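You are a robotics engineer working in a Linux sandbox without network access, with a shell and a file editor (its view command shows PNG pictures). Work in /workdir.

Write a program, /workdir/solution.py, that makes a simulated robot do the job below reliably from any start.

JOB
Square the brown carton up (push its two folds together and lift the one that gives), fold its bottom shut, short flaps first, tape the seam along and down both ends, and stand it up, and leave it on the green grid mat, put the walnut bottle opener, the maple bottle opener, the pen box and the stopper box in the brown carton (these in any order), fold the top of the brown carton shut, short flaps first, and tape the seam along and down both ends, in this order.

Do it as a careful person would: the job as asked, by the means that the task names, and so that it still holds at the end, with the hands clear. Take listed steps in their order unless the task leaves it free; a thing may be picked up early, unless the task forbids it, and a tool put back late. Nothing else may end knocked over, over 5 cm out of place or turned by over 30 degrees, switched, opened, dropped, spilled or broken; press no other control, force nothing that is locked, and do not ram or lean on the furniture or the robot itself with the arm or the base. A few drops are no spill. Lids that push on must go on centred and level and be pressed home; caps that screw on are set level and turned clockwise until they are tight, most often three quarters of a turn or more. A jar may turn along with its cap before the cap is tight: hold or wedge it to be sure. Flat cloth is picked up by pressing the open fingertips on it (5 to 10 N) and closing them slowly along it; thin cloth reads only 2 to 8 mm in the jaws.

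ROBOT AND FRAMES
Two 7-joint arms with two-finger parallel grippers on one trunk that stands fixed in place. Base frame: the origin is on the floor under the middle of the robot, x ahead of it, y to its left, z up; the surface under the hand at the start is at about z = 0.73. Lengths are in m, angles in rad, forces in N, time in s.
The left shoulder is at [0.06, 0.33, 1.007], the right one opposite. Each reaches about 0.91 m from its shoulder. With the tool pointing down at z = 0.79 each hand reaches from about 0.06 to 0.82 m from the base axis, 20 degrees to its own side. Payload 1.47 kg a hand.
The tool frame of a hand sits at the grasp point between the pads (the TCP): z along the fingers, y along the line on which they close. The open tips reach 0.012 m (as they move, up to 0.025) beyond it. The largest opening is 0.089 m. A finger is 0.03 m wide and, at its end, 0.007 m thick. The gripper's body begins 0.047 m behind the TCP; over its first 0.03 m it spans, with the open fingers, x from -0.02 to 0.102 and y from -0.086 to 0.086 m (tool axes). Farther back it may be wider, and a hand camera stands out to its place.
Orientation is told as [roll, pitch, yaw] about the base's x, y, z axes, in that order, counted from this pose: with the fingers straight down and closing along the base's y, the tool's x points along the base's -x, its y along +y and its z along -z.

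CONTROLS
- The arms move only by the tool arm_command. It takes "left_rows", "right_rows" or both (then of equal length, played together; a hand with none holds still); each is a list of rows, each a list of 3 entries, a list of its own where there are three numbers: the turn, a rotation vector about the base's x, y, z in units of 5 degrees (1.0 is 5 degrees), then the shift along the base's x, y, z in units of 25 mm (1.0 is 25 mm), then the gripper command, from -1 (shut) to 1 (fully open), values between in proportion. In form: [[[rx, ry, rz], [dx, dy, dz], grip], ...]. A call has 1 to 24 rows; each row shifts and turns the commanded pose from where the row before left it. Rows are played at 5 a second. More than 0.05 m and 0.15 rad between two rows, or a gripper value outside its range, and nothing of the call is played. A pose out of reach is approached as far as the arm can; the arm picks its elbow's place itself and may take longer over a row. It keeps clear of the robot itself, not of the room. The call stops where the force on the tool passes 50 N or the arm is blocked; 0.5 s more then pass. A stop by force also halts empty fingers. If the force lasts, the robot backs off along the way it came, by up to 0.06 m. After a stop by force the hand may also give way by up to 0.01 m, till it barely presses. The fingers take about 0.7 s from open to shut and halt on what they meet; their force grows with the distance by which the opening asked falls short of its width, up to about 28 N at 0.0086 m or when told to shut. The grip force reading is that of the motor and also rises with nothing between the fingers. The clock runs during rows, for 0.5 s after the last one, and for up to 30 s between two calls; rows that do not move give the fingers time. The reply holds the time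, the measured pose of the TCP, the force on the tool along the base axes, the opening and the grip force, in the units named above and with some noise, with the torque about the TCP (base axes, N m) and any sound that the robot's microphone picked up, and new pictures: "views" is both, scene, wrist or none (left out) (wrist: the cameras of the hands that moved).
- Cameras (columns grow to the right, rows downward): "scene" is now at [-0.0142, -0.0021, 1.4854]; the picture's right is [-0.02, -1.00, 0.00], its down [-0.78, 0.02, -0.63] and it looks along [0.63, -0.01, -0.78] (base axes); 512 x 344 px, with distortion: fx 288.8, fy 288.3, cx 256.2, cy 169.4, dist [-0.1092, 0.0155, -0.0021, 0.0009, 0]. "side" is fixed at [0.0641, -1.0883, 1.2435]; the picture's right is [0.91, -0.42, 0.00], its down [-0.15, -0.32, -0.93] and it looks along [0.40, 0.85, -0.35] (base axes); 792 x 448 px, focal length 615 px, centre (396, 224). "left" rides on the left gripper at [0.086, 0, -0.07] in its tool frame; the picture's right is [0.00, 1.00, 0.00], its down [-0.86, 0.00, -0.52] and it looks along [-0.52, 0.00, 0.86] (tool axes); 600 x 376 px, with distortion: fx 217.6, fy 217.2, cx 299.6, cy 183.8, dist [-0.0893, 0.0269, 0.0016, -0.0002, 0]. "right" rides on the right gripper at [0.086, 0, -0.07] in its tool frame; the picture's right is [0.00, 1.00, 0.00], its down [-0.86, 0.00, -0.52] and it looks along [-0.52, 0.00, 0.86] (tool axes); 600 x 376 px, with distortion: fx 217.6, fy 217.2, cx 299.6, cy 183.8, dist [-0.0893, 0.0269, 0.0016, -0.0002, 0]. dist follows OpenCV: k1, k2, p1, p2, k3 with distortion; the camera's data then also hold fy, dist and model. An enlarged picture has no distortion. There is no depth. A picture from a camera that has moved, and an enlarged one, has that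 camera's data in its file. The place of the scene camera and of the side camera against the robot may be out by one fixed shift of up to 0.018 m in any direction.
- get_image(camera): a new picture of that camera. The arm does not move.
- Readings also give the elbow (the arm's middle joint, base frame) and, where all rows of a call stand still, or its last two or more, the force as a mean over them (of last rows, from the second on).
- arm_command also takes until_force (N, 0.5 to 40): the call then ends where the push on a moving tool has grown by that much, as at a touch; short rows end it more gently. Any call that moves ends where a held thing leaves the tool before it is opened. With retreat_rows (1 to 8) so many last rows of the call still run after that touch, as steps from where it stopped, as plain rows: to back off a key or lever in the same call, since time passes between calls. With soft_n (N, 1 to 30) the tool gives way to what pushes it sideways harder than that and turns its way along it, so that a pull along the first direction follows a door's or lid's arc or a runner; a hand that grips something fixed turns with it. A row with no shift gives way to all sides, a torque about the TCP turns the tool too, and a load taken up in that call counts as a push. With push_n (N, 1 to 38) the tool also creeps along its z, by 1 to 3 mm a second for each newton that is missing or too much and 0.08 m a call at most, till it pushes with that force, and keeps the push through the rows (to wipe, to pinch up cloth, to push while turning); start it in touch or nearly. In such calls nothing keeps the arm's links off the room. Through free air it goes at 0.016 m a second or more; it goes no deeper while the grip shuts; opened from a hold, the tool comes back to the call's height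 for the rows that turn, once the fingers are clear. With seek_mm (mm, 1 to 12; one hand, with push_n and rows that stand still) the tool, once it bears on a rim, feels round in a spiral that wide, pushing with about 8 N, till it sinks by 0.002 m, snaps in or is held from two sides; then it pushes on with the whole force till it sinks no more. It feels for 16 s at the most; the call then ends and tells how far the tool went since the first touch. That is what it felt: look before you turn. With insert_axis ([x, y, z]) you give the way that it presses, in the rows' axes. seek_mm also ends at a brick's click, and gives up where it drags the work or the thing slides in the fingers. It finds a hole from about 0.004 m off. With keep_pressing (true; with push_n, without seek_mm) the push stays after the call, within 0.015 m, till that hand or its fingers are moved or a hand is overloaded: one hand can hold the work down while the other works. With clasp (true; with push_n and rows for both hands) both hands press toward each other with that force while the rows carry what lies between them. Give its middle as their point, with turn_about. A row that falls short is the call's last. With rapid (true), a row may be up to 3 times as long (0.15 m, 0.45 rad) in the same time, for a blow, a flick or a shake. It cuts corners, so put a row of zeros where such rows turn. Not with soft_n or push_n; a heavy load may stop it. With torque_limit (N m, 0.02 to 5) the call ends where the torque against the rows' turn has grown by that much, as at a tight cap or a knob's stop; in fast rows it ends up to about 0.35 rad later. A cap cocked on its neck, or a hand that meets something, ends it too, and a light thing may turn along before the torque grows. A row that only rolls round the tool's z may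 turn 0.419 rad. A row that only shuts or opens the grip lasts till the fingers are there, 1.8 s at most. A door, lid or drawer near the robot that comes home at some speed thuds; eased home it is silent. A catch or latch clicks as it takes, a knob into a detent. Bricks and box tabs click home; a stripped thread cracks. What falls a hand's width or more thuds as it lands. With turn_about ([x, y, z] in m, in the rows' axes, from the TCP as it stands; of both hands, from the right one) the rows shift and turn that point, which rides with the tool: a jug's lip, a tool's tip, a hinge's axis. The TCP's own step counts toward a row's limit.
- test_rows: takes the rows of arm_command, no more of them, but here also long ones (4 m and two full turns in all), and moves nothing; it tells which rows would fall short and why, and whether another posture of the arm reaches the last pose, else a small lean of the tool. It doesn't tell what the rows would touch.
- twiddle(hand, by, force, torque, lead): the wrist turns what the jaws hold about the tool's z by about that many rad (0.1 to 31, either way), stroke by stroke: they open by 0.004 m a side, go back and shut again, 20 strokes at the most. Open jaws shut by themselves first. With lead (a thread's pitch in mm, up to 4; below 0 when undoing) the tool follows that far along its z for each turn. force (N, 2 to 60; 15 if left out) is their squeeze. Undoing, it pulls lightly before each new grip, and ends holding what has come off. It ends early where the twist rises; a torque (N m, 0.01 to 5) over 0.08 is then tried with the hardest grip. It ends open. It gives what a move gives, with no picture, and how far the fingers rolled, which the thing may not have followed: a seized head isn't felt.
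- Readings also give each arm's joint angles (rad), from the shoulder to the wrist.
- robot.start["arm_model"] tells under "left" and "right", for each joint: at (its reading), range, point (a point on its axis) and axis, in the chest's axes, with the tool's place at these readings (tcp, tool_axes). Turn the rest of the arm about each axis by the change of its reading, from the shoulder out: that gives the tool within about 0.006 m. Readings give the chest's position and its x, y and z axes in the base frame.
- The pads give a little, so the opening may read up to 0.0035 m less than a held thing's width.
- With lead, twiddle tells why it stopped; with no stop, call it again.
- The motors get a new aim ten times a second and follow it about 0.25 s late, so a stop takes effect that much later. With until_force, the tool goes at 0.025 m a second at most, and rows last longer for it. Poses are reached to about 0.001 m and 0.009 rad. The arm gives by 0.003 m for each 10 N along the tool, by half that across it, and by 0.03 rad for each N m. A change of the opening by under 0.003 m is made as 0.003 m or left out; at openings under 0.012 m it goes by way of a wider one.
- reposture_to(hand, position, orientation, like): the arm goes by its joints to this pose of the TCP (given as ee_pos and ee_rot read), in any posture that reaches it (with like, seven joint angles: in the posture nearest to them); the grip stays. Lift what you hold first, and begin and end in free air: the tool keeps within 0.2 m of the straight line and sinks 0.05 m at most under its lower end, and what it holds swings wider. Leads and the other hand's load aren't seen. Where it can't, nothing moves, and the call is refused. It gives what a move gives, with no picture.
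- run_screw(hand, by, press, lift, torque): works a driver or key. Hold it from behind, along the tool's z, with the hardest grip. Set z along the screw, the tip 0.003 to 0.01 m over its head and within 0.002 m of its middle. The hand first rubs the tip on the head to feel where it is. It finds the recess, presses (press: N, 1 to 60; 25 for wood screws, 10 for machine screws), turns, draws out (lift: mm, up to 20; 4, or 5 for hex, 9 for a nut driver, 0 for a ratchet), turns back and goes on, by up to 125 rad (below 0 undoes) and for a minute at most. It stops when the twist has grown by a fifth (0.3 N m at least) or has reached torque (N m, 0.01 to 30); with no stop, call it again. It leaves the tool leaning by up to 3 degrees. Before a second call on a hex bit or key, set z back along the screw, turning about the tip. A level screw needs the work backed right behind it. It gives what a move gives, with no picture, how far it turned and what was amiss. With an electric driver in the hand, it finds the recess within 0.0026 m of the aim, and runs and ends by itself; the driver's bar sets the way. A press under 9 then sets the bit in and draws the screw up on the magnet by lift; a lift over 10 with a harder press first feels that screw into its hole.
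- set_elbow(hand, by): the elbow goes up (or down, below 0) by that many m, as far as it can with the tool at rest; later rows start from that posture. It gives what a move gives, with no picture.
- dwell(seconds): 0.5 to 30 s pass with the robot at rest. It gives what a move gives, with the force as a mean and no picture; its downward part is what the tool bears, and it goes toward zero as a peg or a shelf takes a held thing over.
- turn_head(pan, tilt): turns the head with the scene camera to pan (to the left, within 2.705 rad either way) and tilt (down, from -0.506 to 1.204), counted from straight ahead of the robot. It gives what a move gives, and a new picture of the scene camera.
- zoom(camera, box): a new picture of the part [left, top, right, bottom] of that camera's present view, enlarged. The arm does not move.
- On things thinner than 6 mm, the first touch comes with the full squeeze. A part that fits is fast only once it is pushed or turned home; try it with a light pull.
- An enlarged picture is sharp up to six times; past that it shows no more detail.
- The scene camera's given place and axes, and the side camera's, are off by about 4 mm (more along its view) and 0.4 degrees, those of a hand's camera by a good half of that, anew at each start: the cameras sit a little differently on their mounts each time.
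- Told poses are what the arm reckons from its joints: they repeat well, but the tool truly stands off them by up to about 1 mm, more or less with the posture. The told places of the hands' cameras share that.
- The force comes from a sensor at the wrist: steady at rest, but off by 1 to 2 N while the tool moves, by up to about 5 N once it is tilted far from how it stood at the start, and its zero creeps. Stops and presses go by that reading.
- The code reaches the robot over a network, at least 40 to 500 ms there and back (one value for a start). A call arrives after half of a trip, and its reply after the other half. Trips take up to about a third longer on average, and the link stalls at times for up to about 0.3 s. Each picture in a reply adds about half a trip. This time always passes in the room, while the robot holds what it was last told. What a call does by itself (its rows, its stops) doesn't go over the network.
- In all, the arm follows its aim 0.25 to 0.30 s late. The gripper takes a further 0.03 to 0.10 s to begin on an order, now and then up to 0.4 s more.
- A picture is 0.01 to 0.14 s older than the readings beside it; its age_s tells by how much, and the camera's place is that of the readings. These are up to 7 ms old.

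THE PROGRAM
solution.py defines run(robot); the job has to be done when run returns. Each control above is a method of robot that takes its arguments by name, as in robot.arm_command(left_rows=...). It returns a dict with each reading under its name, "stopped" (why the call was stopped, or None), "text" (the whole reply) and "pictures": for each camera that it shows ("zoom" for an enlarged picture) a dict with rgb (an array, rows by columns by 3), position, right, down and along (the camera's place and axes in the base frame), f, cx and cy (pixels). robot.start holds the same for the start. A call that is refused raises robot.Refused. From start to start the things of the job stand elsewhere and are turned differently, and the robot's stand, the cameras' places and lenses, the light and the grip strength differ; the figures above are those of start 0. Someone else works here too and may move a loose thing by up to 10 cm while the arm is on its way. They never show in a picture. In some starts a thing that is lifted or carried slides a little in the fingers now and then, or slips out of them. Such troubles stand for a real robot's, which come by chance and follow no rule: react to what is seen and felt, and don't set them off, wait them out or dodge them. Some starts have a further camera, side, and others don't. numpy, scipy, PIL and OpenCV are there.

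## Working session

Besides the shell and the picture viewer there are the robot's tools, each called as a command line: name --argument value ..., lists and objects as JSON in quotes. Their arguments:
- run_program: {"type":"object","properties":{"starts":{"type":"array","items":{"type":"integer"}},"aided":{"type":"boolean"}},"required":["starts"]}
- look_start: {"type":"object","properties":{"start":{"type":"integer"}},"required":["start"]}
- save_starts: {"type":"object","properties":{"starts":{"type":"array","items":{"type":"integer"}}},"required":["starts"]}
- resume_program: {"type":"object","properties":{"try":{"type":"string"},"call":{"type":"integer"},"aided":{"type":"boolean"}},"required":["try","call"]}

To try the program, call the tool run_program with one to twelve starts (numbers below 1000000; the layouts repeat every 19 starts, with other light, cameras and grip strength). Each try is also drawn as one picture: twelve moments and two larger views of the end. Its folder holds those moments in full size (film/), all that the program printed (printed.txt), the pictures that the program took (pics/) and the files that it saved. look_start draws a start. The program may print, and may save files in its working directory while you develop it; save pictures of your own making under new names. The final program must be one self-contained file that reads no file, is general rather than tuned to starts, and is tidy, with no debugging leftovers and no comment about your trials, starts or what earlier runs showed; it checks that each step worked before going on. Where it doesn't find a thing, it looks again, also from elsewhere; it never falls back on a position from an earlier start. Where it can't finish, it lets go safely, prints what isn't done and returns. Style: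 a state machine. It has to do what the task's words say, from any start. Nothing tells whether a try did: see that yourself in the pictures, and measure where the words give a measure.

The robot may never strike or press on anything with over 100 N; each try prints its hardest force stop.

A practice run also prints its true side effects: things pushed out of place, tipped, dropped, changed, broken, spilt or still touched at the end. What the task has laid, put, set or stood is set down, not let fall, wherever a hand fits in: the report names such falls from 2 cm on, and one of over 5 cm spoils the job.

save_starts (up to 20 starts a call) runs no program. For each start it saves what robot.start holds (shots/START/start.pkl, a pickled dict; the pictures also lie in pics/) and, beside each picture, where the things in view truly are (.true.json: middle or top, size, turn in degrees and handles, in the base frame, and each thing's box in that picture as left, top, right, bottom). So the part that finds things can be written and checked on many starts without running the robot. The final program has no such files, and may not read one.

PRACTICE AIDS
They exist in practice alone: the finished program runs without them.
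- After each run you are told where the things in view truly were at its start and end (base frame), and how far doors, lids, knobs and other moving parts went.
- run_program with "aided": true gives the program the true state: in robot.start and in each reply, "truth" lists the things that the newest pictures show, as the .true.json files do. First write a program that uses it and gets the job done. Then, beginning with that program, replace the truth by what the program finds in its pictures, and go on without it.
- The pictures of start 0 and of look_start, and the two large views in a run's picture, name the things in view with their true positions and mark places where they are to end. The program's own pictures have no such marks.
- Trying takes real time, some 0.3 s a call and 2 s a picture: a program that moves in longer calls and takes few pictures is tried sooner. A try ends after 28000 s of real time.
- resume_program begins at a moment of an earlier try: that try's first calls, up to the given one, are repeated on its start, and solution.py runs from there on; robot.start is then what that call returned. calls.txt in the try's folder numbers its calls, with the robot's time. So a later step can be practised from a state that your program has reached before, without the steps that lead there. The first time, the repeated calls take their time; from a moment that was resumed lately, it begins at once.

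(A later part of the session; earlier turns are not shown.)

```bash
cd /workdir && cat src/b_things.py src/c_eyes.py
```

```text
# ---------------------------------------------------------------- the things

FLAT, FLAT_SHEAR = (0.246, 0.372), 2
OPEN, SHORTS_IN, HALF_SHUT, SHUT = (0, 0, 0, 0), (10, 50, 10, 50), (35, 52, 35, 52), (90, 90, 90, 90)
GUN = 'tape gun'
GUN_HOLD = tool(-EZ, -EX)
UPRIGHT, TIPPED = (0, 0), 40
HANDLE = 0.131, 0.021, -0.0875, -0.017
PLATE = [(-0.042, -0.035), (-0.042, 0.024), (0.07, 0.024), (0.15, -0.057)]

# What the gun may rest on: how far it is then rolled and its nose raised, where it is gripped, and how thick it is there.
Rest = namedtuple('Rest', 'rolled raised grasp thick')
RESTS = {
    'plate': Rest(0, 0, GUN_GRASP, 0.022),
    'hub': Rest(180, 0, (-0.132, 0.017, 0.003), 0.022),
    'rim': Rest(-90, 22, (0.036, 0, 0.076), 0.054),
    'roller': Rest(90, 7, (0.036, 0, 0.076), 0.054),
}

# A good's size; its berth in the carton; where along it and at what pitch it is held; the hand's roll in the berth.
Good = namedtuple('Good', 'size berth offset pitch roll')
GOODS = {
    'maple bottle opener': Good((0.128, 0.048, 0.022), (-0.016, -0.04), -0.011, 25, 10),
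    'stopper box': Good((0.095, 0.044, 0.038), (0.035, 0.053), 0.014, 0, -18),
    'walnut bottle opener': Good((0.128, 0.048, 0.022), (-0.016, -0.04), -0.011, 25, 10),
    'pen box': Good((0.15, 0.04, 0.026), (-0.016, -0.025), 0.0, 25, 10),
}
BERTH_YAW = 7
FLOOR = np.dstack([*np.mgrid[-0.07:0.071:0.002, -0.104:0.105:0.002], np.full((71, 105), -0.02)])
OPENER_SIDE = [(-0.064, 0.009), (-0.055, 0.0165), (0.025, 0.024), (0.048, 0.024), (0.059, 0.019), (0.064, 0.01)]

# A colour is a stroke of some radius in the plane of log(red / green) and log(green / blue); the table is at zero.
COLOURS = {
    'table': ((0.0, 0.0), (0.0, 0.0), 0.17),
    'mat': ((-0.42, 0.14), (-0.8, 0.2), 0.25),
    'carton': ((0.19, 0.29), (0.45, 0.9), 0.18),
    GUN: ((0.42, 0.85), (1.0, 0.14), 0.42),
    'handle': ((0.55, 0.12), (1.15, 0.15), 0.24),
    'maple bottle opener': ((0.03, 0.2), (0.1, 0.26), 0.11),
    'walnut bottle opener': ((0.2, 0.11), (0.3, 0.18), 0.12),
    'pen box': ((-0.22, -0.35), (-0.55, -0.65), 0.27),
    'stopper box': ((0.56, 0.07), (0.9, 0.1), 0.3),
}


# A shape is a list of convex bodies, each given by its corners. One with only four is a cover that hides the others.

def rectangle(long, wide, x=0.0, y=0.0):
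    return [(x + i * long / 2, y + j * wide / 2) for i, j in ((1, 1), (-1, 1), (-1, -1), (1, -1))]


def prism(place, outline, low, high):
    flat = np.array(outline) @ place.axes.T[:2] + place.point * (1, 1, 0)
    return np.vstack([flat + low * EZ, flat + high * EZ])


def mat_shape(place):
    return [prism(place, rectangle(*MAT), TABLE, TABLE + 0.0005)]


def good_shape(name, place):
    long, wide, high = GOODS[name].size
    outline = [(x, side * y) for x, y in OPENER_SIDE for side in (1, -1)] if 'opener' in name else rectangle(long, wide)
    return [prism(place, outline, TABLE, TABLE + high)]


def gun_shape(place):
    """The gun's roll and handle, and its plate unless that is under them."""
    rolled, raised, *_ = RESTS[place.rest]
    axes = place.axes @ turn(EY, -raised) @ turn(EX, rolled)
    roll = [(0.036 + 0.054 * cos(angle), 0.009 + 0.054 * sin(angle)) for angle in range(0, 360, 15)]
    bodies = [np.array([(x, y, z) for z in levels for x, y in outline]) @ axes.T for outline, levels in
              ((roll, (-0.024, 0.024)), (rectangle(*HANDLE), (-0.013, 0.013)), (PLATE, [-GUN_HEIGHT]))]
    middle = vec(*place.point[:2], TABLE - np.vstack(bodies)[:, 2].min())
    return [middle + body for body in (bodies if rolled else bodies[:-1])]


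def carton_shape(middle, axes, shear, flaps):
    """The carton's walls and its eight flaps. The near, left, far and right upper ones are folded in by some angles."""
    inner = np.array(rectangle(-0.15, -0.22))[[0, 3, 2, 1]] @ [[sin(shear), -cos(shear), 0], EY]
    walls, bodies = [], []
    for first, last, high, angle in zip(inner, np.roll(inner, -1, axis=0), (0.048, 0.044) * 2, flaps):
        along = unit(last - first)
        inward = vec(along[1], -along[0], 0)
        board = np.array([first, last, last - BOARD * inward, first - BOARD * inward])
        walls += [board + high * EZ, board - high * EZ]
        board = board + 0.003 * np.outer([1, -1, -1, 1], along)
        for hinge, way in ((high, cos(angle) * EZ + sin(angle) * inward), (-high, -EZ)):
            bodies.append(np.vstack([board, board + FLAP * way]) + hinge * EZ)
    return [middle + body @ axes.T for body in (np.vstack(walls), *bodies)]


def lying_shape(place):
    """The carton on one of its long walls; its place is under the middle of that wall."""
    middle = place.at(0, -0.075 * cos(place.shear), BOARD + 0.075 * sin(place.shear))
    return carton_shape(middle, np.column_stack([EZ, place.ey, -place.ex]), place.shear, OPEN)


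def standing_shape(place, flaps):
    """The carton on its lower flaps, or on its bottom if it stands too low for that."""
    shape = carton_shape(place.point, place.axes, place.shear, flaps)
    return shape if place.point[2] > TABLE + 2 * HALF_HIGH else shape[:1] + shape[1::2]


def clearance(place, size, points):
    """The least level distance of some points from a rectangle."""
    over = np.abs(place.local(points)[:, :2]) - np.array(size) / 2
    return (np.linalg.norm(np.maximum(over, 0), axis=1) + np.minimum(over.max(axis=1), 0)).min()


def apart(first, second):
    """How far two places of a thing are apart, a turn counted by the way that its ends go; the ends are alike."""
    return np.linalg.norm((first.point - second.point)[:2]) + 0.08 * abs(sin(first.yaw - second.yaw))


def gun_moved(first, second):
    way = max(np.linalg.norm(first.at(x, 0, 0) - second.at(x, 0, 0)) for x in (-0.08, 0.08))
    return way > 0.03 or first.rest != second.rest


def gun_grip(gun, pitch, roll):
    """A hand round the gun, with its wrist leaning toward the nose and toward the gun's right."""
    rest, axes = RESTS[gun.rest], gun.axes @ turn(EX, roll) @ turn(EY, pitch) @ GUN_HOLD
    return Aim(gun.at(*rest.grasp) - 0.02 * abs(sin(roll)) * axes[:, 2], axes, rest.thick + 0.028)


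def footprint(shape):
    """Points close together all round the foot of a shape."""
    feet = [np.float32(body[:, :2]) for body in shape]
    hulls = [np.pad(cv2.convexHull(foot)[:, 0], ((0, 0), (0, 1))) for foot in feet]
    return np.vstack([np.linspace(first, last, 2 + int(np.linalg.norm(last - first) / 0.01))
                      for hull in hulls for first, last in zip(hull, np.roll(hull, 1, axis=0))])


# ---------------------------------------------------------------- seeing

Sighting = namedtuple('Sighting', 'place form score')


class View:
    """A picture with its camera. A fault is the camera's shift and turn off its told pose, in its own axes."""

    def __init__(self, camera, picture, balls, white=None):
        self.camera, self.picture = camera, picture
        self.told = np.array(picture['position']), np.array([picture[key] for key in ('right', 'down', 'along')]).T
        self.lens = np.array([[picture['f'], 0, picture['cx']], [0, picture.get('fy', picture['f']), picture['cy']], [0, 0, 1]])
        self.dist = np.zeros(5) if picture.get('dist') is None else np.array(picture['dist'], float)
        self.correct(np.zeros(6))
        light = np.log(cv2.GaussianBlur(picture['rgb'].astype(np.float32), (0, 0), 0.7) + 6)
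        self.tint = light[..., :2] - light[..., 1:]
        self.free = self._free_of(balls)
        self.white = self._table_tint(light[..., 1]) if white is None else white
        self.maps = {}

    def correct(self, fault):
        eye, axes = self.told
        self.eye, self.axes = eye + axes @ fault[:3], axes @ Rotation.from_rotvec(fault[3:]).as_matrix()

    def _free_of(self, balls):
        """One where no part of the arms is in the picture."""
        height, width = self.tint.shape[:2]
        grid = np.stack(np.meshgrid(np.arange(2.0, width, 4), np.arange(2.0, height, 4)), -1)
        flat = cv2.undistortPoints(grid.reshape(-1, 1, 2), self.lens, self.dist).reshape(grid.shape)
        rays = unit(np.dstack([flat, np.ones(grid.shape[:2])])) @ self.axes.T
        centres = balls[:, :3] - self.eye
        near = np.sqrt(np.maximum((centres ** 2).sum(1) - balls[:, 3] ** 2, 0))
        free = ~((rays @ centres.T > near) & (near > 0)).any(axis=2)
        return cv2.resize(free.astype(np.float32), (width, height), interpolation=cv2.INTER_NEAREST)

    def _table_tint(self, light):
        points = vec(*product(np.arange(0.4, 0.75, 0.008), np.arange(-0.6, 0.35, 0.008), [TABLE]))
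        red, blue, light, free = (self.read(image, points) for image in (*cv2.split(self.tint), light, self.free))
        plain = (free > 0.99) & (np.abs(red) < 0.17) & (np.abs(blue) < 0.22)
        if plain.sum() < 50:
            raise Trouble('the table is not in sight')
        plain &= light >= np.percentile(light[plain], 30)
        return vec(np.median(red[plain]), np.median(blue[plain]))

    def pixels(self, points):
        x, y, z = np.moveaxis((points - self.eye) @ self.axes, -1, 0)
        x, y = np.clip([x, y] / np.maximum(z, 1e-3), -3, 3)
        k1, k2, p1, p2, k3 = self.dist
        r2 = x * x + y * y
        gain = 1 + r2 * (k1 + r2 * (k2 + r2 * k3))
        bent = [x * gain + 2 * p1 * x * y + p2 * (r2 + 2 * x * x), y * gain + p1 * (r2 + 2 * y * y) + 2 * p2 * x * y]
        return np.stack(bent, -1) * self.lens.diagonal()[:2] + self.lens[:2, 2]

    def read(self, image, points):
        columns, rows = np.moveaxis(self.pixels(points) - 0.5, -1, 0)
        return ndimage.map_coordinates(image, [rows, columns], order=1)

    def likeness(self, colour):
        """A map that is 1 where the picture has the colour, -1 where it has not, and 0 where it does not tell."""
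        if colour not in self.maps:
            first, last, radius = map(np.array, COLOURS[colour])
            stroke, off = last - first, self.tint - self.white - first
            off = off - np.clip(off @ stroke / (stroke @ stroke + 1e-9), 0, 1)[..., None] * stroke
            like = np.clip(2.5 * (1 - np.linalg.norm(off, axis=2) / radius), -1, 1) * self.free
            if colour == 'mat':
                like = (like - self.likeness('table')) / 2
            if colour == GUN and self.camera in HANDS:
                # From above, the glossy roll may look as pale as the carton.
                like = np.maximum(like, self.likeness('carton'))
            self.maps[colour] = like
        return self.maps[colour]

    def rim(self, shape, spacing):
        """Points of a shape's outline as seen from here, as weights of its corners, with their outward normals."""
        corners = np.vstack(shape)
        pick, rays = np.eye(len(corners)), corners - self.eye
        weights, normals, cones = [], [], []
        for body in np.split(np.arange(len(corners)), np.cumsum([len(body) for body in shape])[:-1]):
            flat = rays[body] @ tool(rays[body].mean(0), vec(0.6, 0.8, 0))
            hull = body[cv2.convexHull(np.float32(flat[:, :2] / flat[:, 2:]), returnPoints=False).ravel()]
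            cones.append(unit(np.cross(rays[np.roll(hull, -1)], rays[hull])))
            for first, last, normal in zip(hull, np.roll(hull, -1), cones[-1]):
                count = int(np.linalg.norm(corners[last] - corners[first]) / spacing + 0.7) * (len(body) > 4)
                for share in (np.arange(count) + 0.5) / max(count, 1):
                    weights.append((1 - share) * pick[first] + share * pick[last])
                    normals.append(normal)
        weights, normals = np.array(weights), np.array(normals)
        beyond = weights @ rays + 0.0007 * normals
        bare = np.all([(beyond @ cone.T).max(axis=1) > 0 for cone in cones], axis=0)
        return weights[bare], normals[bare]

    def edges(self, shape, colour, reach):
        """The planes through the camera in which a colour ends near a shape's outline, and how many were looked for."""
        weights, normals = self.rim(shape, 0.005)
        points = weights @ np.vstack(shape)
        offsets = np.arange(-reach - 0.003, reach + 0.00301, 0.0005)
        across = points[:, None] + offsets[:, None] * normals[:, None]
        sums = np.cumsum(self.read(self.likeness(colour), across), axis=1)
        steps = (2 * sums[:, 6:-6] - sums[:, :-12] - sums[:, 12:]) / 6
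        offsets = offsets[6:-6] + 0.00025
        best = np.argmax(steps - 0.3 * np.abs(offsets) / reach, axis=1)
        in_sight = self.read(self.free, across).min(axis=1) > 0.5
        found = in_sight & (steps[np.arange(len(best)), best] > (1.25 if colour == 'mat' else 0.9))
        rays = unit(self._halfway(points + offsets[best, None] * normals, normals) - self.eye)
        planes = unit(normals - rays * (normals * rays).sum(1, keepdims=True)) @ self.axes
        return weights[found], planes[found], in_sight.sum()

    def _halfway(self, points, normals):
        """Moves points that are near an edge to where the colours of its two sides are mixed evenly."""
        half = 3 * np.linalg.norm(points - self.eye, axis=1, keepdims=True) / self.lens[0, 0] * normals
        across = points[:, None] + np.linspace(-1, 1, 13)[:, None] * half[:, None]
        rgb = np.dstack([self.read(plane, across) for plane in cv2.split(self.picture['rgb'].astype(np.float32))])
        rgb -= rgb[:, -2:].mean(1, keepdims=True)
        inner = rgb[:, :2].mean(1, keepdims=True)
        share = np.clip((rgb * inner).sum(2) / ((inner ** 2).sum(2) + 1), 0, 1).mean(1, keepdims=True)
        return points + (2 * share - 1) * 13 / 12 * half

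    def misses(self, shape, edges):
        weights, planes, _ = edges
        return ((weights @ np.vstack(shape) - self.eye) @ self.axes * planes).sum(1)

    def search(self, model, colour, guesses, span):
        """The best of some guesses at a model's numbers, each tried all over a span of x and y, the first two."""
        like, best = self.likeness(colour), (-np.inf, None)
        shifts = vec(*product(np.arange(-span[0], span[0], 0.005), np.arange(-span[1], span[1], 0.005), [0]))
        if len(guesses) > 1:
            probes = model(guesses[0])[0].mean(0) + np.pad(rectangle(0.03, 0.03) + [(0, 0)], ((0, 0), (0, 1)))
            shifts = shifts[self.read(like, probes + shifts[:, None]).max(axis=1) > -0.3]
        for guess in guesses if len(shifts) else ():
            shape = model(guess)
            weights, normals = self.rim(shape, np.ptp(np.vstack(shape), axis=0).max() / 12)
            points = weights @ np.vstack(shape) + shifts[:, None]
            scores = (self.read(like, points - 0.005 * normals) - self.read(like, points + 0.006 * normals)).mean(1)
            if scores.max() > best[0]:
                best = scores.max(), guess + np.pad(shifts[scores.argmax(), :2], (0, len(guess) - 2))
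        return best[1]

    def fit(self, model, colour, start, spread):
        """Refines a model's numbers. Also tells how many points of its outline agree, and how many are in sight."""
        numbers = start
        for reach in (0.012, 0.008, 0.004):
            edges = self.edges(model(numbers), colour, reach)
            numbers = settle(lambda trial: self.misses(model(trial), edges) / (reach / 4), numbers, start, spread)
        return numbers, (np.abs(self.misses(model(numbers), edges)) < 0.002).sum(), edges[2]


def settle(misses, numbers, start, spread):
    """The numbers that make the misses least, outliers aside, and stay within about a spread of the start."""
    def terms(scaled):
        miss = misses(start + scaled * spread)
        return np.r_[np.sign(miss) * np.sqrt(np.log1p(miss ** 2)), scaled]

    return start + least_squares(terms, (numbers - start) / spread, method='lm', max_nfev=30 * len(start)).x * spread


def newcomer(before, after):
    """Where, in the carton's frame, the largest patch of its floor lies that has changed its look; None if none has."""
    change = after - before
    change -= np.median(change, axis=(0, 1))
    changed = np.hypot(change.mean(axis=2) / 0.35, np.linalg.norm(np.diff(change), axis=2) / 0.15) > 1
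    patches, count = ndimage.label(ndimage.binary_opening(changed, iterations=3))
    cells = max((FLOOR[patches == patch + 1] for patch in range(count)), key=len, default=())
    print('   patch', len(cells))  # DEV
    if len(cells) < 200:
        return None
    (xx, xy), (_, yy) = np.cov(cells[:, :2].T)
    return Place(*cells.mean(axis=0), np.arctan2(-2 * xy, yy - xx) / 2 / DEG)


class Eyes:
    """Finds the things by laying their shapes over the pictures."""

    def __init__(self, robot, arms):
        self.robot, self.arms = robot, arms
        self.faults = {camera: np.zeros(6) for camera in ('scene', *HANDS)}
        self.white = {}
        self.scene = None

    def view(self, camera, picture):
        view = View(camera, picture, self.arms.balls(camera), self.white.get(camera))
        self.white[camera] = view.white
        view.correct(self.faults[camera])
        return view

    def glance(self, hand):
        return self.view(hand, self.robot.get_image(camera=hand)['pictures'][hand])

    def face_table(self):
        self.scene = self.view('scene', self.robot.turn_head(pan=-0.12, tilt=0.88)['pictures']['scene'])

    def zoom(self, corners, margin):
        """An enlarged picture of the scene round some corners."""
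        around = np.vstack([corners + vec(x, y, 0) for x, y in rectangle(2 * margin, 2 * margin)])
        pixels = np.clip(self.scene.pixels(around), 0, self.scene.free.shape[::-1])
        box = [*np.floor(pixels.min(0)), *np.ceil(pixels.max(0))]
        return self.view('scene', self.robot.zoom(camera='scene', box=[int(side) for side in box])['pictures']['zoom'])

    def calibrate(self, views):
        """Finds the mat, and the faults of the cameras with which all views agree on its outline."""
        def model(numbers):
            return mat_shape(Place(*numbers[:2], TABLE, numbers[2]))

        def posed(numbers):
            self.faults = dict(zip(self.faults, numbers[3:].reshape(3, 6)))
            for view in views:
                view.correct(self.faults[view.camera])
            return model(numbers)

        def misses(numbers):
            shape = posed(numbers)
            return np.concatenate([view.misses(shape, marks) for view, marks in zip(views, edges)])

        def guess(view, near, span):
            return view.search(model, 'mat', [near], (span, span))

        rough = guess(self.scene, vec(0.56, -0.16, 0), 0.2)
        views = views + [self.zoom(model(rough)[0], 0.03)]
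        own = [view.fit(model, 'mat', guess(view, rough, 0.04), vec(0.01, 0.01, 1))[0] for view in views]
        edges = [view.edges(model(numbers), 'mat', 0.006) for view, numbers in zip(views, own)]
        numbers = start = np.r_[np.median(own[:-1], axis=0), np.zeros(18)]
        spread = np.r_[0.02, 0.02, 2, [0.012] * 3, [0.004] * 3, ([0.002] * 3 + [0.003] * 3) * 2]
        for scale in (0.01, 0.002, 0.001):
            numbers = settle(lambda trial: misses(trial) / scale, numbers, start, spread)
            edges = [view.edges(posed(numbers), 'mat', 0.004) for view in views]
        if (np.abs(misses(numbers)) < 0.002).sum() < 150:
            raise Trouble('the mat was not found')
        self.scene.correct(self.faults['scene'])
        return Place(*numbers[:2], TABLE, numbers[2])

    def locate(self, view, shape_at, colour, guesses, span, spread):
        """The place of a shape in a view, or None. Its numbers are x, y, yaw and whatever else the shape takes."""
        def model(numbers):
            return shape_at(Place(numbers[0], numbers[1], TABLE, numbers[2]), *numbers[3:])

        numbers = view.search(model, colour, guesses, span)
        if numbers is None:
            return None
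        numbers, agreed, in_sight = view.fit(model, colour, numbers, vec(0.02, 0.02, *spread))
        self.shares = getattr(self, 'shares', []) + [agreed / max(in_sight, len(view.rim(model(numbers), 0.005)[0]) / 2)]  # DEV
        if agreed < 0.55 * max(in_sight, len(view.rim(model(numbers), 0.005)[0]) / 2):
            return None
        return Sighting(Place(*numbers[:2], TABLE, numbers[2]), numbers[3:], 2 * agreed - in_sight)

    def views(self, shape, margin, camera):
        """Views of a shape, one after the other: beginning with a hand's, or ending with one if 'any' hand is free."""
        if camera in HANDS:
            yield self.glance(camera)
            self.arms.shift(camera, 0.04 * (EZ - EX))
            yield self.glance(camera)
        corners = np.vstack(shape)
        yield from (self.zoom(corners, wider) for wider in (margin, margin + 0.1))
        if camera == 'any':
            hand = 'left' if corners[:, 1].mean() > -0.3 else 'right'
            self.arms.swing_to(hand, LOOKOUT[hand], HAND_DOWN, POSTURE['lookout'][hand])
            view = self.glance(hand)
            self.arms.park(hand)
            yield view

    def seek(self, name, views, guess, span, turns, shape_at, colour, forms=((),), spread=()):
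        """Looks in one view after the other till a thing is found, in the one of its forms that fits best."""
        for view in views:
            sightings = [self.locate(view, shape_at, colour, [vec(*guess.point[:2], guess.yaw + by, *form) for by in turns],
                                     span, (8, *spread)) for form in forms]
            if any(sightings):
                return max(filter(None, sightings), key=lambda sighting: sighting.score)
        raise Trouble(f'the {name} was not found')

    def good(self, name, guess, span=(0.12, 0.12), camera='scene'):
        turns = range(0, 360, 9) if 'opener' in name else range(-90, 90, 6)
        views = self.views(good_shape(name, guess), max(span) - 0.03, camera)
        return self.seek(name, views, guess, span, turns, lambda place: good_shape(name, place), name).place

    def gun(self, guess, span=(0.12, 0.12), camera='scene'):
        def lying(place, rest):
            return Place(*place.point[:2], TABLE + GUN_HEIGHT, place.yaw, rest=list(RESTS)[round(rest)])

        views = self.views(gun_shape(guess), max(span) - 0.06, camera)
        place, form, _ = self.seek(GUN, views, guess, span, range(-180, 180, 6), lambda *numbers: gun_shape(lying(*numbers)),
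                                   GUN, [[rest] for rest in range(len(RESTS))], [0.001])
        return lying(place, *form)

    def gun_in_hand(self):
        """Where the handle shows the right hand to be on the gun: x, y and z, then its pitch and yaw."""
        point, axes = self.arms.pose('right')
        handle = prism(Place(0, 0, 0, 0), rectangle(*HANDLE), -0.0105, 0.0115)

        def model(numbers):
            hold = turn(EZ, numbers[4]) @ turn(EY, numbers[3]) @ GUN_HOLD
            return [point + (handle - numbers[:3]) @ hold @ axes.T]

        for _ in range(2):
            view = self.glance('right')
            fits = [view.fit(model, 'handle', vec(*GUN_GRASP, pitch, 0), vec(0.004, 0.003, 0.004, 8, 3)) for pitch in (0, -8)]
            numbers, agreed, in_sight = max(fits, key=lambda fit: 2 * fit[1] - fit[2])
            if agreed > 0.6 * in_sight:
                return numbers
        raise Trouble('the tape gun is not in the fingers as it should be')

    def tape_shares(self, box, hand):
        """How much of the nearer half of the seam, and of the top of the end wall under a hand, has tape on it."""
        view, side = self.glance(hand), SIDE[hand]
        seam = [box.at(0, side * along, TOP) for along in np.linspace(0, 0.1, 21)]
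        wall = [box.at(0, side * END, TOP - down) for down in np.linspace(0.01, 0.03, 11)]
        warmth = cv2.GaussianBlur(view.tint.sum(2), (0, 0), 1)
        shares = []
        for line in (seam, wall):
            across = view.read(warmth, np.array(line)[:, None] + np.outer([-0.045, -0.008, 0.008, 0.045], box.ex))
            shares.append(np.mean(across[:, 1:3].min(axis=1) - across[:, ::3].mean(axis=1) > 0.15))
        return shares

    def contents(self, box):
        """The logarithm of the colours all over the carton's floor, as the left hand's camera shows them."""
        view = self.glance('left')
        light = np.log(cv2.GaussianBlur(view.picture['rgb'].astype(np.float32), (0, 0), 1.2) + 6)
        return np.dstack([view.read(plane, box.point + FLOOR @ box.axes.T) for plane in cv2.split(light)])

    def lying_carton(self, guess, camera='scene'):
        """The carton on a long wall. The more it is thought to be open, the freer is its shear."""
        def shape_at(place, shear):
            return lying_shape(Place(*place.point, place.yaw, shear))

        views = self.views(lying_shape(guess), 0.08, camera)
        place, form, _ = self.seek('lying carton', views, guess, (0.16, 0.16), range(-45, 46, 3), shape_at, 'carton',
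                                   [[guess.shear]], [np.clip(guess.shear - FLAT_SHEAR, 0.01, 15)])
        return Place(*place.point, place.yaw, max(form[0], FLAT_SHEAR))

    def any_carton(self, guess):
        """The unfolded carton, whether it lies or stands on its flaps."""
        def shape_at(place, shear, stands):
            if stands > 0.5:
                return standing_shape(Place(*place.point[:2], ON_FLAPS, place.yaw, shear), OPEN)
            return lying_shape(Place(*place.point, place.yaw, max(shear, 1)))

        forms = [(FLAT_SHEAR, 0), (15, 0), (30, 0), (60, 0), (90, 0), (60, 1), (90, 1)]
        place, (shear, stands), _ = self.seek('carton', self.views(mat_shape(guess), 0.08, 'any'), guess, (0.2, 0.25),
                                              range(-48, 49, 6), shape_at, 'carton', forms, [15, 0.001])
        return Place(*place.point[:2], ON_FLAPS if stands > 0.5 else TABLE, place.yaw, max(shear, FLAT_SHEAR))

    def standing_carton(self, guess, *flaps, camera='scene'):
        """The standing carton, and the angles of its upper flaps, which are about like one of the given sets."""
        def shape_at(place, shear, *angles):
            return standing_shape(Place(*place.point[:2], guess.point[2], place.yaw, shear), angles)

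        views = self.views(standing_shape(guess, flaps[0]), 0.03, camera)
        place, form, _ = self.seek('standing carton', views, guess, (0.12, 0.12), range(-24, 25, 4), shape_at, 'carton',
                                   [(guess.shear, *angles) for angles in flaps], [3 + abs(90 - guess.shear) / 3, 8, 8, 8, 8])
        return Place(*place.point[:2], guess.point[2], place.yaw, form[0]), form[1:]
```

```bash
cd /workdir && sed -n 1,470p src/d_job.py
```

```text
# ---------------------------------------------------------------- the job

STEPS = ('square the carton', 'fold and tape its bottom', 'stand it up on the mat',
         *(f'put the {name} in' for name in GOODS), 'fold and tape its top', 'leave the tape gun in its place')

# The state that takes over after trouble in a state; any other state is tried again.
FALLBACK = {
    'survey': 'review_mat',
    **dict.fromkeys(('make_room', 'square', 'upend', 'overfold'), 'review'),
    **dict.fromkeys(('short_flaps', 'straighten', 'long_flaps', 'shut', 'check_tape', 'turn_over', 'shift_carton',
                     'seek_good'), 'review_carton'),
    **dict.fromkeys(('first_end', 'seam', 'last_end', 'down_end'), 'leave_seam'),
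    **dict.fromkeys(('take_gun', 'flip_gun', 'topple_gun', 'lift_gun', 'put_gun'), 'review_gun'),
    **dict.fromkeys(('pick', 'fetch', 'stow', 'retrieve'), 'review_goods'),
}
MOST_VISITS = 12


class Job:
    """The state machine: each state is a method that returns the name of the next one."""

    def __init__(self, robot):
        self.robot = robot
        self.arms = Arms(robot)
        self.eyes = Eyes(robot, self.arms)
        self.visits = Counter()
        self.done = set()
        self.mat = self.box = self.work = self.flaps = None
        self.upright = self.barred = self.holding_flaps = False
        # The gun: where it lies and belongs; the hand's lean on it, and its pose as planned with and as first seen.
        self.gun = self.gun_home = self.hold = self.first_seen = None
        self.lean = UPRIGHT
        # Taping: each hand's force in free air, the height at which the roller presses, and where the seam ends.
        self.free = {}
        self.ride = self.far = None
        # The goods still to pack and their places; a free spot within easy reach; how the present one is held.
        self.waiting, self.goods = list(GOODS), {}
        self.spot = self.choice = self.held = None
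        # The carton's inside as it looked before the present good, and where in there that good has fallen.
        self.contents = self.fallen = None

    def stage(self, state):
        return state, self.upright, len(self.waiting)

    def step(self, state):
        self.visits[self.stage(state)] += 1
        if self.visits[self.stage(state)] > MOST_VISITS:
            return 'give_up'
        try:
            return getattr(self, state)()
        except (Trouble, self.robot.Refused) as trouble:
            print(f'{state}: {trouble}')
            return FALLBACK.get(state, state)

    # -- after trouble

    def back_off(self, *hands):
        """Lowers what the hands hold till it stands, opens them a little, draws them back and parks them."""
        arms = self.arms
        for hand in hands:
            arms.sync(hand)
            if arms.loads.pop(hand, None):
                arms.shift(hand, (TABLE - arms.point[hand][2]) * EZ, step=0.005, touch=4)
        arms.move(**{hand: [Aim(width=min(arms.width(hand) + 0.02, WIDEST), rows=4)] for hand in hands})
        back = {hand: arms.point[hand] - 0.04 * arms.axes[hand][:, 2] for hand in hands if arms.point[hand][2] < 1.04}
        if back:
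            with suppress(Trouble, self.robot.Refused):
                arms.move(step=0.02, **{hand: [Aim(point), Aim(vec(*point[:2], max(1.04, point[2])))] for hand, point in back.items()})
        arms.park(*hands)

    def review_mat(self):
        for hand in HANDS[::-1]:
            self.arms.swing_to(hand, LOOKOUT[hand], HAND_DOWN, POSTURE['lookout'][hand])
        return 'survey'

    def review(self):
        """Sees how far the carton has been opened and stood up."""
        self.back_off(*HANDS)
        self.box = self.eyes.any_carton(self.mat)
        if self.box.point[2] > TABLE:
            return 'overfold'
        return 'upend' if self.box.shear > 35 else 'make_room'

    def review_carton(self):
        """Sees where the carton stands and how far its flaps are folded."""
        self.back_off(*HANDS)
        self.holding_flaps = False
        self.box, self.flaps = self.eyes.standing_carton(self.box, OPEN, SHORTS_IN, HALF_SHUT, SHUT, camera='any')
        if abs(self.box.shear - 90) > 8 and max(self.flaps) < 25 and not self.upright:
            return 'overfold'
        if apart(self.box, self.work) > 0.03:
            return 'shift_carton'
        if self.upright and self.waiting:
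            return 'seek_good'
        if min(self.flaps) > 75:
            return 'check_tape'
        if min(self.flaps) > 22:
            return 'shut'
        return 'straighten' if self.barred else 'short_flaps'

    def review_gun(self):
        if 'right' in self.arms.loads and self.gun.rest == 'plate':
            return 'put_gun'
        self.back_off('right')
        self.gun = self.eyes.gun(self.gun_home, (0.25, 0.3), 'scene' if self.holding_flaps else 'any')
        return 'take_gun'

    def review_goods(self):
        if 'left' not in self.arms.loads:
            return 'review_carton'
        self.arms.go('left', Aim(vec(*self.arms.point['left'][:2], self.hub()[2])), step=0.02)
        return 'fetch'

    def give_up(self):
        """Sets down what the hands hold and takes them away."""
        last = [move for hand, move in zip(HANDS, (self.fetch, self.put_gun)) if hand in self.arms.loads]
        for move in (*last, lambda: self.back_off(*HANDS)):
            with suppress(Trouble, self.robot.Refused):
                move()
        print('Not done:', '; '.join(step for step in STEPS if step not in self.done))
        return 'stop'

    # -- looking round

    def see_carton(self, *expected):
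        """Finds the standing carton anew; it has to be square, at the work place, and its upper flaps about as expected."""
        box, flaps = self.eyes.standing_carton(self.box, *expected)
        self.box = Place(*box.point, box.yaw)
        if abs(box.shear - 90) > 8 or np.abs(flaps - np.array(expected)).min(axis=0).max() > 25:
            raise Trouble('the carton is not folded as it should be')
        if apart(box, self.work) > 0.035:
            raise Trouble('the carton is not at the work place')
        return self.box

    def find_good(self, name):
        return self.eyes.good(name, Place(*self.mat.at(0.04, 0.38, 0), 0), (0.28, 0.33), 'any')

    def survey(self):
        """Sees the mat with each hand's camera from both sides, which trues the cameras."""
        arms, eyes = self.arms, self.eyes
        lane = {'left': 0.05, 'right': -0.3}
        arms.move(**{hand: [Aim(vec(0.45, lane[hand], 1.03), HAND_DOWN, WIDEST)] for hand in HANDS})
        views = [eyes.glance(hand) for hand in HANDS]
        for hand in HANDS:
            arms.swing_to(hand, vec(0.62, lane[hand], 1.03), tool(-EZ, EX), POSTURE['park'][hand])
            views.append(eyes.glance(hand))
        arms.park(*HANDS)
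        eyes.face_table()
        self.mat = eyes.calibrate(views)
        return 'find_things'

    def find_things(self):
        self.goods = {name: self.find_good(name) for name in GOODS}
        self.gun = self.gun_home = self.eyes.gun(Place(*self.mat.at(0, -0.35, 0), 0), (0.2, 0.16), 'any')
        self.box = Place(*self.mat.at(0, 0.075, 0), 0, FLAT_SHEAR)
        return 'make_room'

    def obstacles(self):
        shapes = [good_shape(name, place) for name, place in self.goods.items()] + [gun_shape(self.gun_home)]
        return np.vstack([footprint(shape) for shape in shapes])

    def goods_edge(self):
        """The y of the goods' rightmost corner."""
        return min(good_shape(name, place)[0][:, 1].min() for name, place in self.goods.items())

    def work_place(self, slack, z):
        """Where both hands reach the carton best, at most some way before the middle of the mat, and clear of the goods."""
        x, y, _ = self.mat.point
        return Place(np.clip(0.55, x - slack, x + 0.04),
                     np.clip(-0.15, y - 0.04, min(y + 0.09, self.goods_edge() - 0.145)), z, WORK_YAW)

    # -- squaring

    def make_room(self):
        """Slides the flat carton till there is room for the fingers at both of its folds."""
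        arms, mat, obstacles = self.arms, self.mat.point, self.obstacles()
        flat = self.box = self.eyes.lying_carton(self.box, 'any')
        centre = flat.at(0, -0.075, 0)

        def moved(x, y, yaw):
            return Place(*(centre + vec(x, y, 0)), flat.yaw + yaw)

        def room(place):
            away = FLAT[1] / 2 + 0.023
            gaps = [clearance(Place(*place.at(0, side * away, 0), place.yaw), (0.1, 0.03), obstacles) for side in (1, -1)]
            return min(*gaps, arms.spare_reach('left', Aim(place.at(0, away, 0.17), HAND_DOWN)))

        def depth(place):
            return prism(place, rectangle(*FLAT), 0, 0)[:, 0].max()

        def merit(slide):
            place = moved(*slide)
            swept = min(clearance(moved(*(share * slide)), FLAT, obstacles) for share in (0.25, 0.5, 0.75, 1))
            if swept < least or depth(place) > deepest or place.point[0] < mat[0] - 0.09:
                return -1
            return min(room(place), 0.016) - 0.04 * np.linalg.norm(slide[:2]) - 0.0001 * abs(slide[2]) - 0.00005 * abs(place.yaw)

        now = moved(0, 0, 0)
        if room(now) > 0.005:
            return 'square'
        least, deepest = min(0.005, clearance(now, FLAT, obstacles)), max(depth(now), mat[0] + 0.14)
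        goal = moved(*max(vec(*product(np.arange(-0.1, 0.045, 0.01), np.arange(-0.08, 0.085, 0.01), range(-16, 17, 4))), key=merit))
        if room(goal) < room(now) + 0.003:
            if room(now) > 0:
                return 'square'
            raise Trouble('there is no room at the folds of the flat carton')
        top = (2 * BOARD + tip_reach(0.08)) * EZ
        arms.go('right', Aim(centre + 0.2 * EZ, tool(-EZ, flat.ex), 0.08), Aim(centre + top + 0.03 * EZ))
        arms.go('right', Aim(centre + top + 0.004 * EZ), step=0.015, rest=3)
        arms.press('right', -EZ, 8, arms.force('right'), 2500, 0.015)
        arms.go('right', Aim(arms.point['right'] + goal.point - centre, tool(-EZ, goal.ex)), step=0.005, swing=0.03)
        arms.shift('right', 0.15 * EZ)
        arms.park('right')
        return 'make_room'

    def square(self):
        """Pushes the folds together with the sides of the fingers till the carton gives, and opens it past square."""
        arms, mat, flat = self.arms, self.mat.point, self.box
        corner = flat.at(0, -0.11, 0)
        fold = {'left': flat.at(0, 0.11, 0), 'right': corner + 0.15 * (sin(flat.shear) * EZ - cos(flat.shear) * flat.ey)}
        out = {hand: SIDE[hand] * flat.ey for hand in HANDS}
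        beside = {hand: vec(*fold[hand][:2], max(TABLE, fold[hand][2] - 0.012)) + 0.021 * out[hand] for hand in HANDS}
        for hand in HANDS:
            arms.swing_to(hand, beside[hand] + 0.17 * EZ, tool(-EZ, out[hand]), POSTURE['fold'][hand])
        if apart(flat, self.eyes.lying_carton(flat, 'left')) > 0.012:
            raise Trouble('the flat carton has been moved')
        arms.move(**{hand: [Aim(beside[hand] + 0.08 * EZ, width=0.05)] for hand in HANDS})
        arms.approach(**{hand: [Aim(beside[hand] + 0.025 * EZ)] for hand in HANDS})
        arms.shift('left', -0.003 * out['left'])
        if not arms.shift('right', -0.026 * out['right'], step=0.001, touch=4):
            raise Trouble('the folds were not where they were seen')
        arms.shift('right', -0.005 * out['right'], rest=2)

        contact = vec(-0.015, 0, 0.018)
        axes = dict(arms.axes)
        offset = {hand: arms.point[hand] + axes[hand] @ contact - fold[hand] for hand in HANDS}
        left_end = min(self.goods_edge() - 0.065, max(0.0, mat[1] + 0.11))
        stage = vec(np.clip(0.57 + 0.4 * left_end, mat[0] - 0.08, mat[0] + 0.09), left_end - 0.22, TABLE)

        def hold(opened, raised, lean, carried):
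            """Both hands at the folds, with the carton opened and its front wall raised about their corner."""
            yaw = turn(EZ, -flat.yaw * carried)
            along, pivot = yaw @ flat.ey, corner + (stage - corner) * carried
            left = pivot + yaw @ offset['left'] + 0.22 * (cos(raised) * along + sin(raised) * EZ)
            right = pivot + yaw @ offset['right'] + 0.15 * (sin(opened - raised) * EZ - cos(opened - raised) * along)
            left_axes, right_axes = turn(np.cross(EZ, along), lean) @ yaw @ axes['left'], yaw @ axes['right']
            return Aim(left - left_axes @ contact, left_axes), Aim(right - right_axes @ contact, right_axes)

        def through(*keys):
            for begin, end in zip(vec(*keys), vec(*keys)[1:]):
                count = int(np.abs((end - begin) * [1, 1, 1, 40]).max() / 2.5) + 1
                left, right = zip(*(hold(*key) for key in np.linspace(begin, end, count + 1)[1:]))
                arms.move(left=left, right=right)
            return np.linalg.norm(arms.force('left'))

        # The carton gives most readily while its folds are about level; if it holds out, they are rocked.
        shut, level = (flat.shear, 0, 0, 0), (52, 22, 0, 0)
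        if through(shut, level) > 16 and through(level, (58, 18, 0, 0), (58, 30, 0, 0), level) > 16:
            through(level, shut)
            raise Trouble('the carton did not give')
        through(level, (65, 36, 8, 0.5), (90, 45, 10, 1), (115, 52, 10, 1), (105, 42, 14, 1), (98, 25, 22, 1), (95, 8, 24, 1))
        arms.shift('right', -0.06 * EY, step=0.004)
        arms.shift('left', 0.025 * EY, step=0.003)
        arms.move(left=[Aim(arms.point['left'] + vec(0, 0.03, 0.12)), Aim(arms.point['left'] + vec(-0.05, 0.12, 0.25))],
                  right=[Aim(arms.point['right'] + vec(0, -0.03, 0.08)), Aim(arms.point['right'] + vec(0, -0.1, 0.15))])
        arms.park('right')
        self.box = Place(stage[0], stage[1] + 0.11, TABLE, 0, 60)
        return 'upend'

    def upend(self):
        """Takes the lying carton by its upper bottom flap and stands it on its top flaps."""
        arms = self.arms
        box = self.eyes.lying_carton(self.box)
        if box.shear < 35:
            raise Trouble('the carton has not stayed open')
        hinge = box.at(-HALF_HIGH, 0.04 - HALF_WIDE * cos(box.shear), 0.15 * sin(box.shear) + 0.005)

        def pitched(degrees):
            return box.axes @ turn(EY, degrees) @ turn(EZ, -45) @ tool(EX, -EY)

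        flap = hinge + box.axes @ vec(-0.064, 0, 0.003)
        raised = hinge + box.axes @ turn(EY, 25) @ vec(-0.064, 0, 0)
        ahead = pitched(25)[:, 2]
        arms.swing_to('left', vec(0.52, flap[1] + 0.03, 1.02), pitched(25), POSTURE['upend'])
        arms.go('left', Aim(flap - 0.07 * ahead + 0.07 * EZ, width=0.08), Aim(flap - 0.06 * ahead), Aim(flap), step=0.02)
        arms.go('left', *(Aim(flap + (raised - flap) * k, width=0.08 * (1 - k), rows=2) for k in (0.25, 0.5, 0.75, 1)),
                rest=4)
        x = 0.06 + max(self.mat.point[0] - 0.085, min(box.point[0], 0.55)) - box.point[0]
        y = 0.07 - HALF_WIDE * cos(box.shear)
        arms.go('left', Aim(raised + 0.02 * box.ex + 0.07 * EZ, pitched(45)), Aim(box.at(x - 0.02, y, 0.27), pitched(80)),
                Aim(box.at(x + 0.005, y, 0.27), pitched(100)), step=0.01, swing=0.05)
        arms.go('left', Aim(box.at(x + 0.005, y, 0.249)), Aim(box.at(x, y, 0.239), pitched(90)), step=0.005, swing=0.05)
        arms.go('left', Aim(width=0.04, rows=4), Aim(box.at(x, y + 0.05, 0.30)), Aim(box.at(x - 0.05, y + 0.25, 0.33)), step=0.025)
        centre = box.at(x - HALF_WIDE * sin(box.shear), y - 0.04, ON_FLAPS - TABLE)
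        self.box = Place(*centre, box.yaw, box.shear)
        return 'overfold'

    def overfold(self):
        """Bends the upright creases past square, so that they stay so, and sets the carton at the work place."""
        arms = self.arms
        box, _ = self.eyes.standing_carton(self.box, OPEN)

        def hold(place, lift):
            axes = turn(EZ, place.shear - 90) @ leaning(place.ex, -place.ex, 15)
            return {hand: Aim(place.at(0, SIDE[hand] * HALF_LONG, 0.101 + lift), axes) for hand in HANDS}

        for hand, aim in hold(box, 0.085).items():
            arms.swing_to(hand, aim.point, aim.axes, POSTURE['pinch'][hand])
        arms.move(step=0.02, **{hand: [Aim(width=0.05, rows=2), aim, Aim(width=0, rows=5)] for hand, aim in hold(box, 0).items()})
        work = self.work_place(0.06, box.point[2])
        near = box.point - 0.02 * EX
        keys = [hold(box, 0.01)] + [hold(Place(*near, box.yaw, shear), 0.01) for shear in (140, 90)]
        keys += [hold(Place(*(near + (work.point - near) * k), box.yaw + (work.yaw - box.yaw) * k), 0.01)
                 for k in np.linspace(0.2, 1, 5)]
        arms.move(step=0.015, swing=0.06, **{hand: [key[hand] for key in keys] for hand in HANDS})
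        arms.move(step=0.005, **{hand: [aim, Aim(width=0.04, rows=4)] for hand, aim in hold(work, 0).items()})
        arms.move(step=0.02, **{hand: [aim] for hand, aim in hold(work, 0.06).items()})
        self.box = self.work = work
        return 'short_flaps'

    # -- flaps

    def short_flaps(self):
        """Folds both short flaps against each other; the right hand's open fingers end holding both down."""
        arms = self.arms
        box = self.see_carton(OPEN, SHORTS_IN)
        self.done.add('square the carton')

        def on_flap(side, x, angle, radius, gap):
            """A point over the outer face of a short flap."""
            gap += BOARD / 2
            return box.at(x, side * (HALF_LONG - radius * sin(angle) + gap * cos(angle)),
                          HALF_HIGH - 0.004 + radius * cos(angle) + gap * sin(angle))

        def left(angle, radius=0.0, gap=0.0):
            lean = np.interp(angle, [40, 90], [20, 38])
            axes = leaning(box.ey, box.ey, lean)
            tip = on_flap(1, 0.018, angle, radius + np.interp(angle, [0, 55], [0.06, 0.041]), gap + FINGER_HALF * abs(cos(angle + lean)))
            return Aim(tip - tip_reach(0) * axes[:, 2], axes, 0)

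        def right(angle, radius=0.0, gap=0.0):
            tip = on_flap(-1, 0.018, angle, radius + np.interp(angle, [0, 55, 90], [0.065, 0.056, 0.067]), gap)
            return Aim(tip + WIDEST / 2 * box.ey + tip_reach(WIDEST) * EZ, tool(-EZ, box.ex), WIDEST)

        arms.wind('left', Aim(box.at(0.018, HALF_LONG + 0.06, 0.19), left(0).axes, 0))
        arms.wind('right', right(0, 0.082, 0.015))
        arms.move(left=[left(0, 0.042, 0.02)], right=[right(0, 0.047, 0.015)])
        arms.move(left=[left(0, 0, 0.015)], right=[right(0, 0, 0.015)], step=0.02)
        both = np.linspace(0, 55, 12)
        if arms.move(left=[left(a) for a in both], right=[right(a) for a in both], touch=12):
            self.barred = True
            raise Trouble('the short flaps are barred')
        arms.go('left', *(left(a) for a in np.linspace(60, 96, 8)))
        arms.go('right', *(right(a) for a in np.linspace(60, 93, 8)), rest=2)
        arms.go('left', Aim(arms.point['left'] + 0.02 * EZ + 0.01 * box.ey), Aim(box.at(0.0, HALF_LONG + 0.06, 0.15)), step=0.02)
        return 'long_flaps'

    def pinch_flap(self, side, angle, *keys):
        """Takes a long flap by the middle of its edge, and leads it through some places of the carton and angles of its own."""
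        def pinch(box, angle, lift=0.0, width=None):
            roll = turn(box.ey, -side * angle)
            return Aim(box.at(side * HALF_WIDE, 0, HALF_HIGH) + roll @ ((FLAP + lift) * EZ), roll @ tool(-EZ, -box.ey), width)

        above = pinch(self.box, angle, 0.07)
        self.arms.swing_to('right', above.point, above.axes, POSTURE['fold']['right'])
        self.arms.go('right', Aim(width=0.05, rows=4), pinch(self.box, angle), Aim(width=0, rows=5), *(pinch(*key) for key in keys),
                     Aim(width=0.05, rows=4), pinch(*keys[-1], 0.07), step=0.012, swing=0.05)

    def straighten(self):
        """Bends each long flap back a little, since one that leans in bars the way of the short ones."""
        self.barred = False
        for side in (1, -1):
            self.pinch_flap(side, 0, (self.box, -16), (self.box, -3))
        return 'review_carton'

    def shift_carton(self):
        """Brings a carton that has been moved back to the work place: by its near flap, or clasped if it is shut."""
        if self.flaps[0] > 60:
            self.carry(self.box, [(self.work, 0)])
        else:
            self.pinch_flap(-1, self.flaps[0], (self.work, self.flaps[0]))
        self.box = self.work
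        return 'review_carton'

    def crease(self, hand, angle, back=0.0, lift=0.0, width=None):
        """A hand at the end of a long flap: the left hand takes the near one, the right hand the far one."""
        side, box = SIDE[hand], self.box
        roll = turn(box.ey, side * angle)
        axes = roll @ leaning(side * box.ey, side * box.ey, 57)
        point = box.at(-side * HALF_WIDE, side * 0.106, HALF_HIGH) + roll @ (0.064 * EZ)
        return Aim(point - back * axes[:, 2] + lift * EZ, axes, width)

    def long_flaps(self):
        """Creases each long flap with a pinch, so that it stays leaning in over the short ones."""
        arms, box = self.arms, self.box
        for hand in HANDS:
            if hand == 'right':
                arms.go(hand, Aim(arms.point[hand] + 0.11 * EZ), self.crease(hand, 18, 0.0, 0.06, 0.07), step=0.03)
            arms.go(hand, self.crease(hand, 18, 0.015, 0.05, 0.07), self.crease(hand, 18), Aim(width=0, rows=5), step=0.02)
            arms.go(hand, *(self.crease(hand, angle) for angle in np.linspace(22, 68, 11)))
        arms.move(**{hand: [self.crease(hand, angle) for angle in np.linspace(63, 42, 5)] for hand in HANDS})
        arms.move(step=0.02, **{hand: [Aim(width=0.03, rows=3), self.crease(hand, 42, 0.08)] for hand in HANDS})
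        arms.move(**{hand: [Aim(box.at(0, SIDE[hand] * 0.24, 0.2), leaning(box.ex, SIDE[hand] * box.ey, 20))] for hand in HANDS})
        return 'shut'

    def shut(self):
        """Presses both long flaps flat with the left hand's fingers astride the seam, and holds them so."""
        arms = self.arms
        box = self.see_carton(HALF_SHUT, SHUT)
        axes = leaning(-box.ey, box.ey, 40)

        def astride(angle, lift=0.0):
            width = min(WIDEST, 2 * (HALF_WIDE - 0.057 * sin(angle) + BOARD / 2 * cos(angle)))
            tips = box.at(0, 0.075, HALF_HIGH + 0.057 * cos(angle) + BOARD / 2 * sin(angle) + lift)
            return Aim(tips - axes @ vec(-0.015, 0, tip_reach(width)), axes, width)

        arms.go('left', Aim(box.at(0, 0.2, 0.2), axes, WIDEST), astride(36, 0.04), rest=2)
        self.free['left'] = arms.force('left')
        arms.go('left', astride(36), *(astride(angle) for angle in np.linspace(40, 90, 13)), astride(90, -0.007), step=0.015, rest=2)
        self.press_flaps()
        self.holding_flaps = True
        return 'take_gun'

    def press_flaps(self):
        self.arms.press('left', -EZ, 17, self.free['left'], 1800, 0.015)

    # -- tape

    def gun_grasp(self, gun, lift=0.0, tip=0.0, width=None):
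        """The right hand at the gun, which may be lifted, or tipped onto its right rim."""
        grip = gun_grip(gun, *self.lean)
        rim, tipped = gun.at(0, -0.055, -GUN_HEIGHT), turn(gun.ex, tip)
        point = rim + tipped @ (grip.point - rim) - lift * grip.axes[:, 2]
        return self.arms.reachable('right', Aim(point, tipped @ grip.axes, width))

    def least_lean(self, gun):
        """The pitch and roll of the most upright grip on the gun that the arm reaches and that is clear of the carton."""
        def cost(lean):
            return np.hypot(lean[0], 2 * lean[1]) + 8000 * max(0, 0.008 - self.room_at_carton(gun_grip(gun, *lean)))

        for lean in sorted(product(range(-20, 31, 10), range(-30, 31, 10)), key=cost):
            if self.arms.spare_reach('right', gun_grip(gun, *lean)) > 0.02:
                return lean
        raise Trouble('the tape gun is out of reach')

    def gun_ready(self):
        """The pose beside the carton in which the wrist is already bent back, and its joint angles."""
        joints = vec(*POSTURE['tape'])
        joints[0] += self.box.point[1] + 0.2
        return Aim(*self.arms.chain['right'].forward(joints)[:2]), joints

    def roller(self, along, over, tilt):
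        """The right hand's pose that puts the roller at a place in the seam's plane, with the handle leaning ahead."""
        box = self.box
        gun = turn(-box.ex, tilt) @ np.column_stack([-EZ, -box.ey, -box.ex])
        return Aim(box.at(0, along, TOP + over) + gun @ (self.hold.point - GUN_ROLLER), gun @ self.hold.axes)

    def roller_place(self):
        """Where the roller is, in the numbers that roller() takes."""
        point, axes = self.arms.pose('right')
        gun = self.box.axes.T @ axes @ self.hold.axes.T
        _, along, height = self.box.local(point) - gun @ (self.hold.point - GUN_ROLLER)
        return along, height - TOP, np.arctan2(-gun[1, 0], -gun[2, 0]) / DEG

    def see_hold(self):
        """Takes account of how the gun has shifted in the fingers, unless that is too much to tape with."""
        _, _, deeper, pitch, _ = self.eyes.gun_in_hand() - self.first_seen
        if abs(pitch) > 6.5 or abs(deeper) > 0.008:
```

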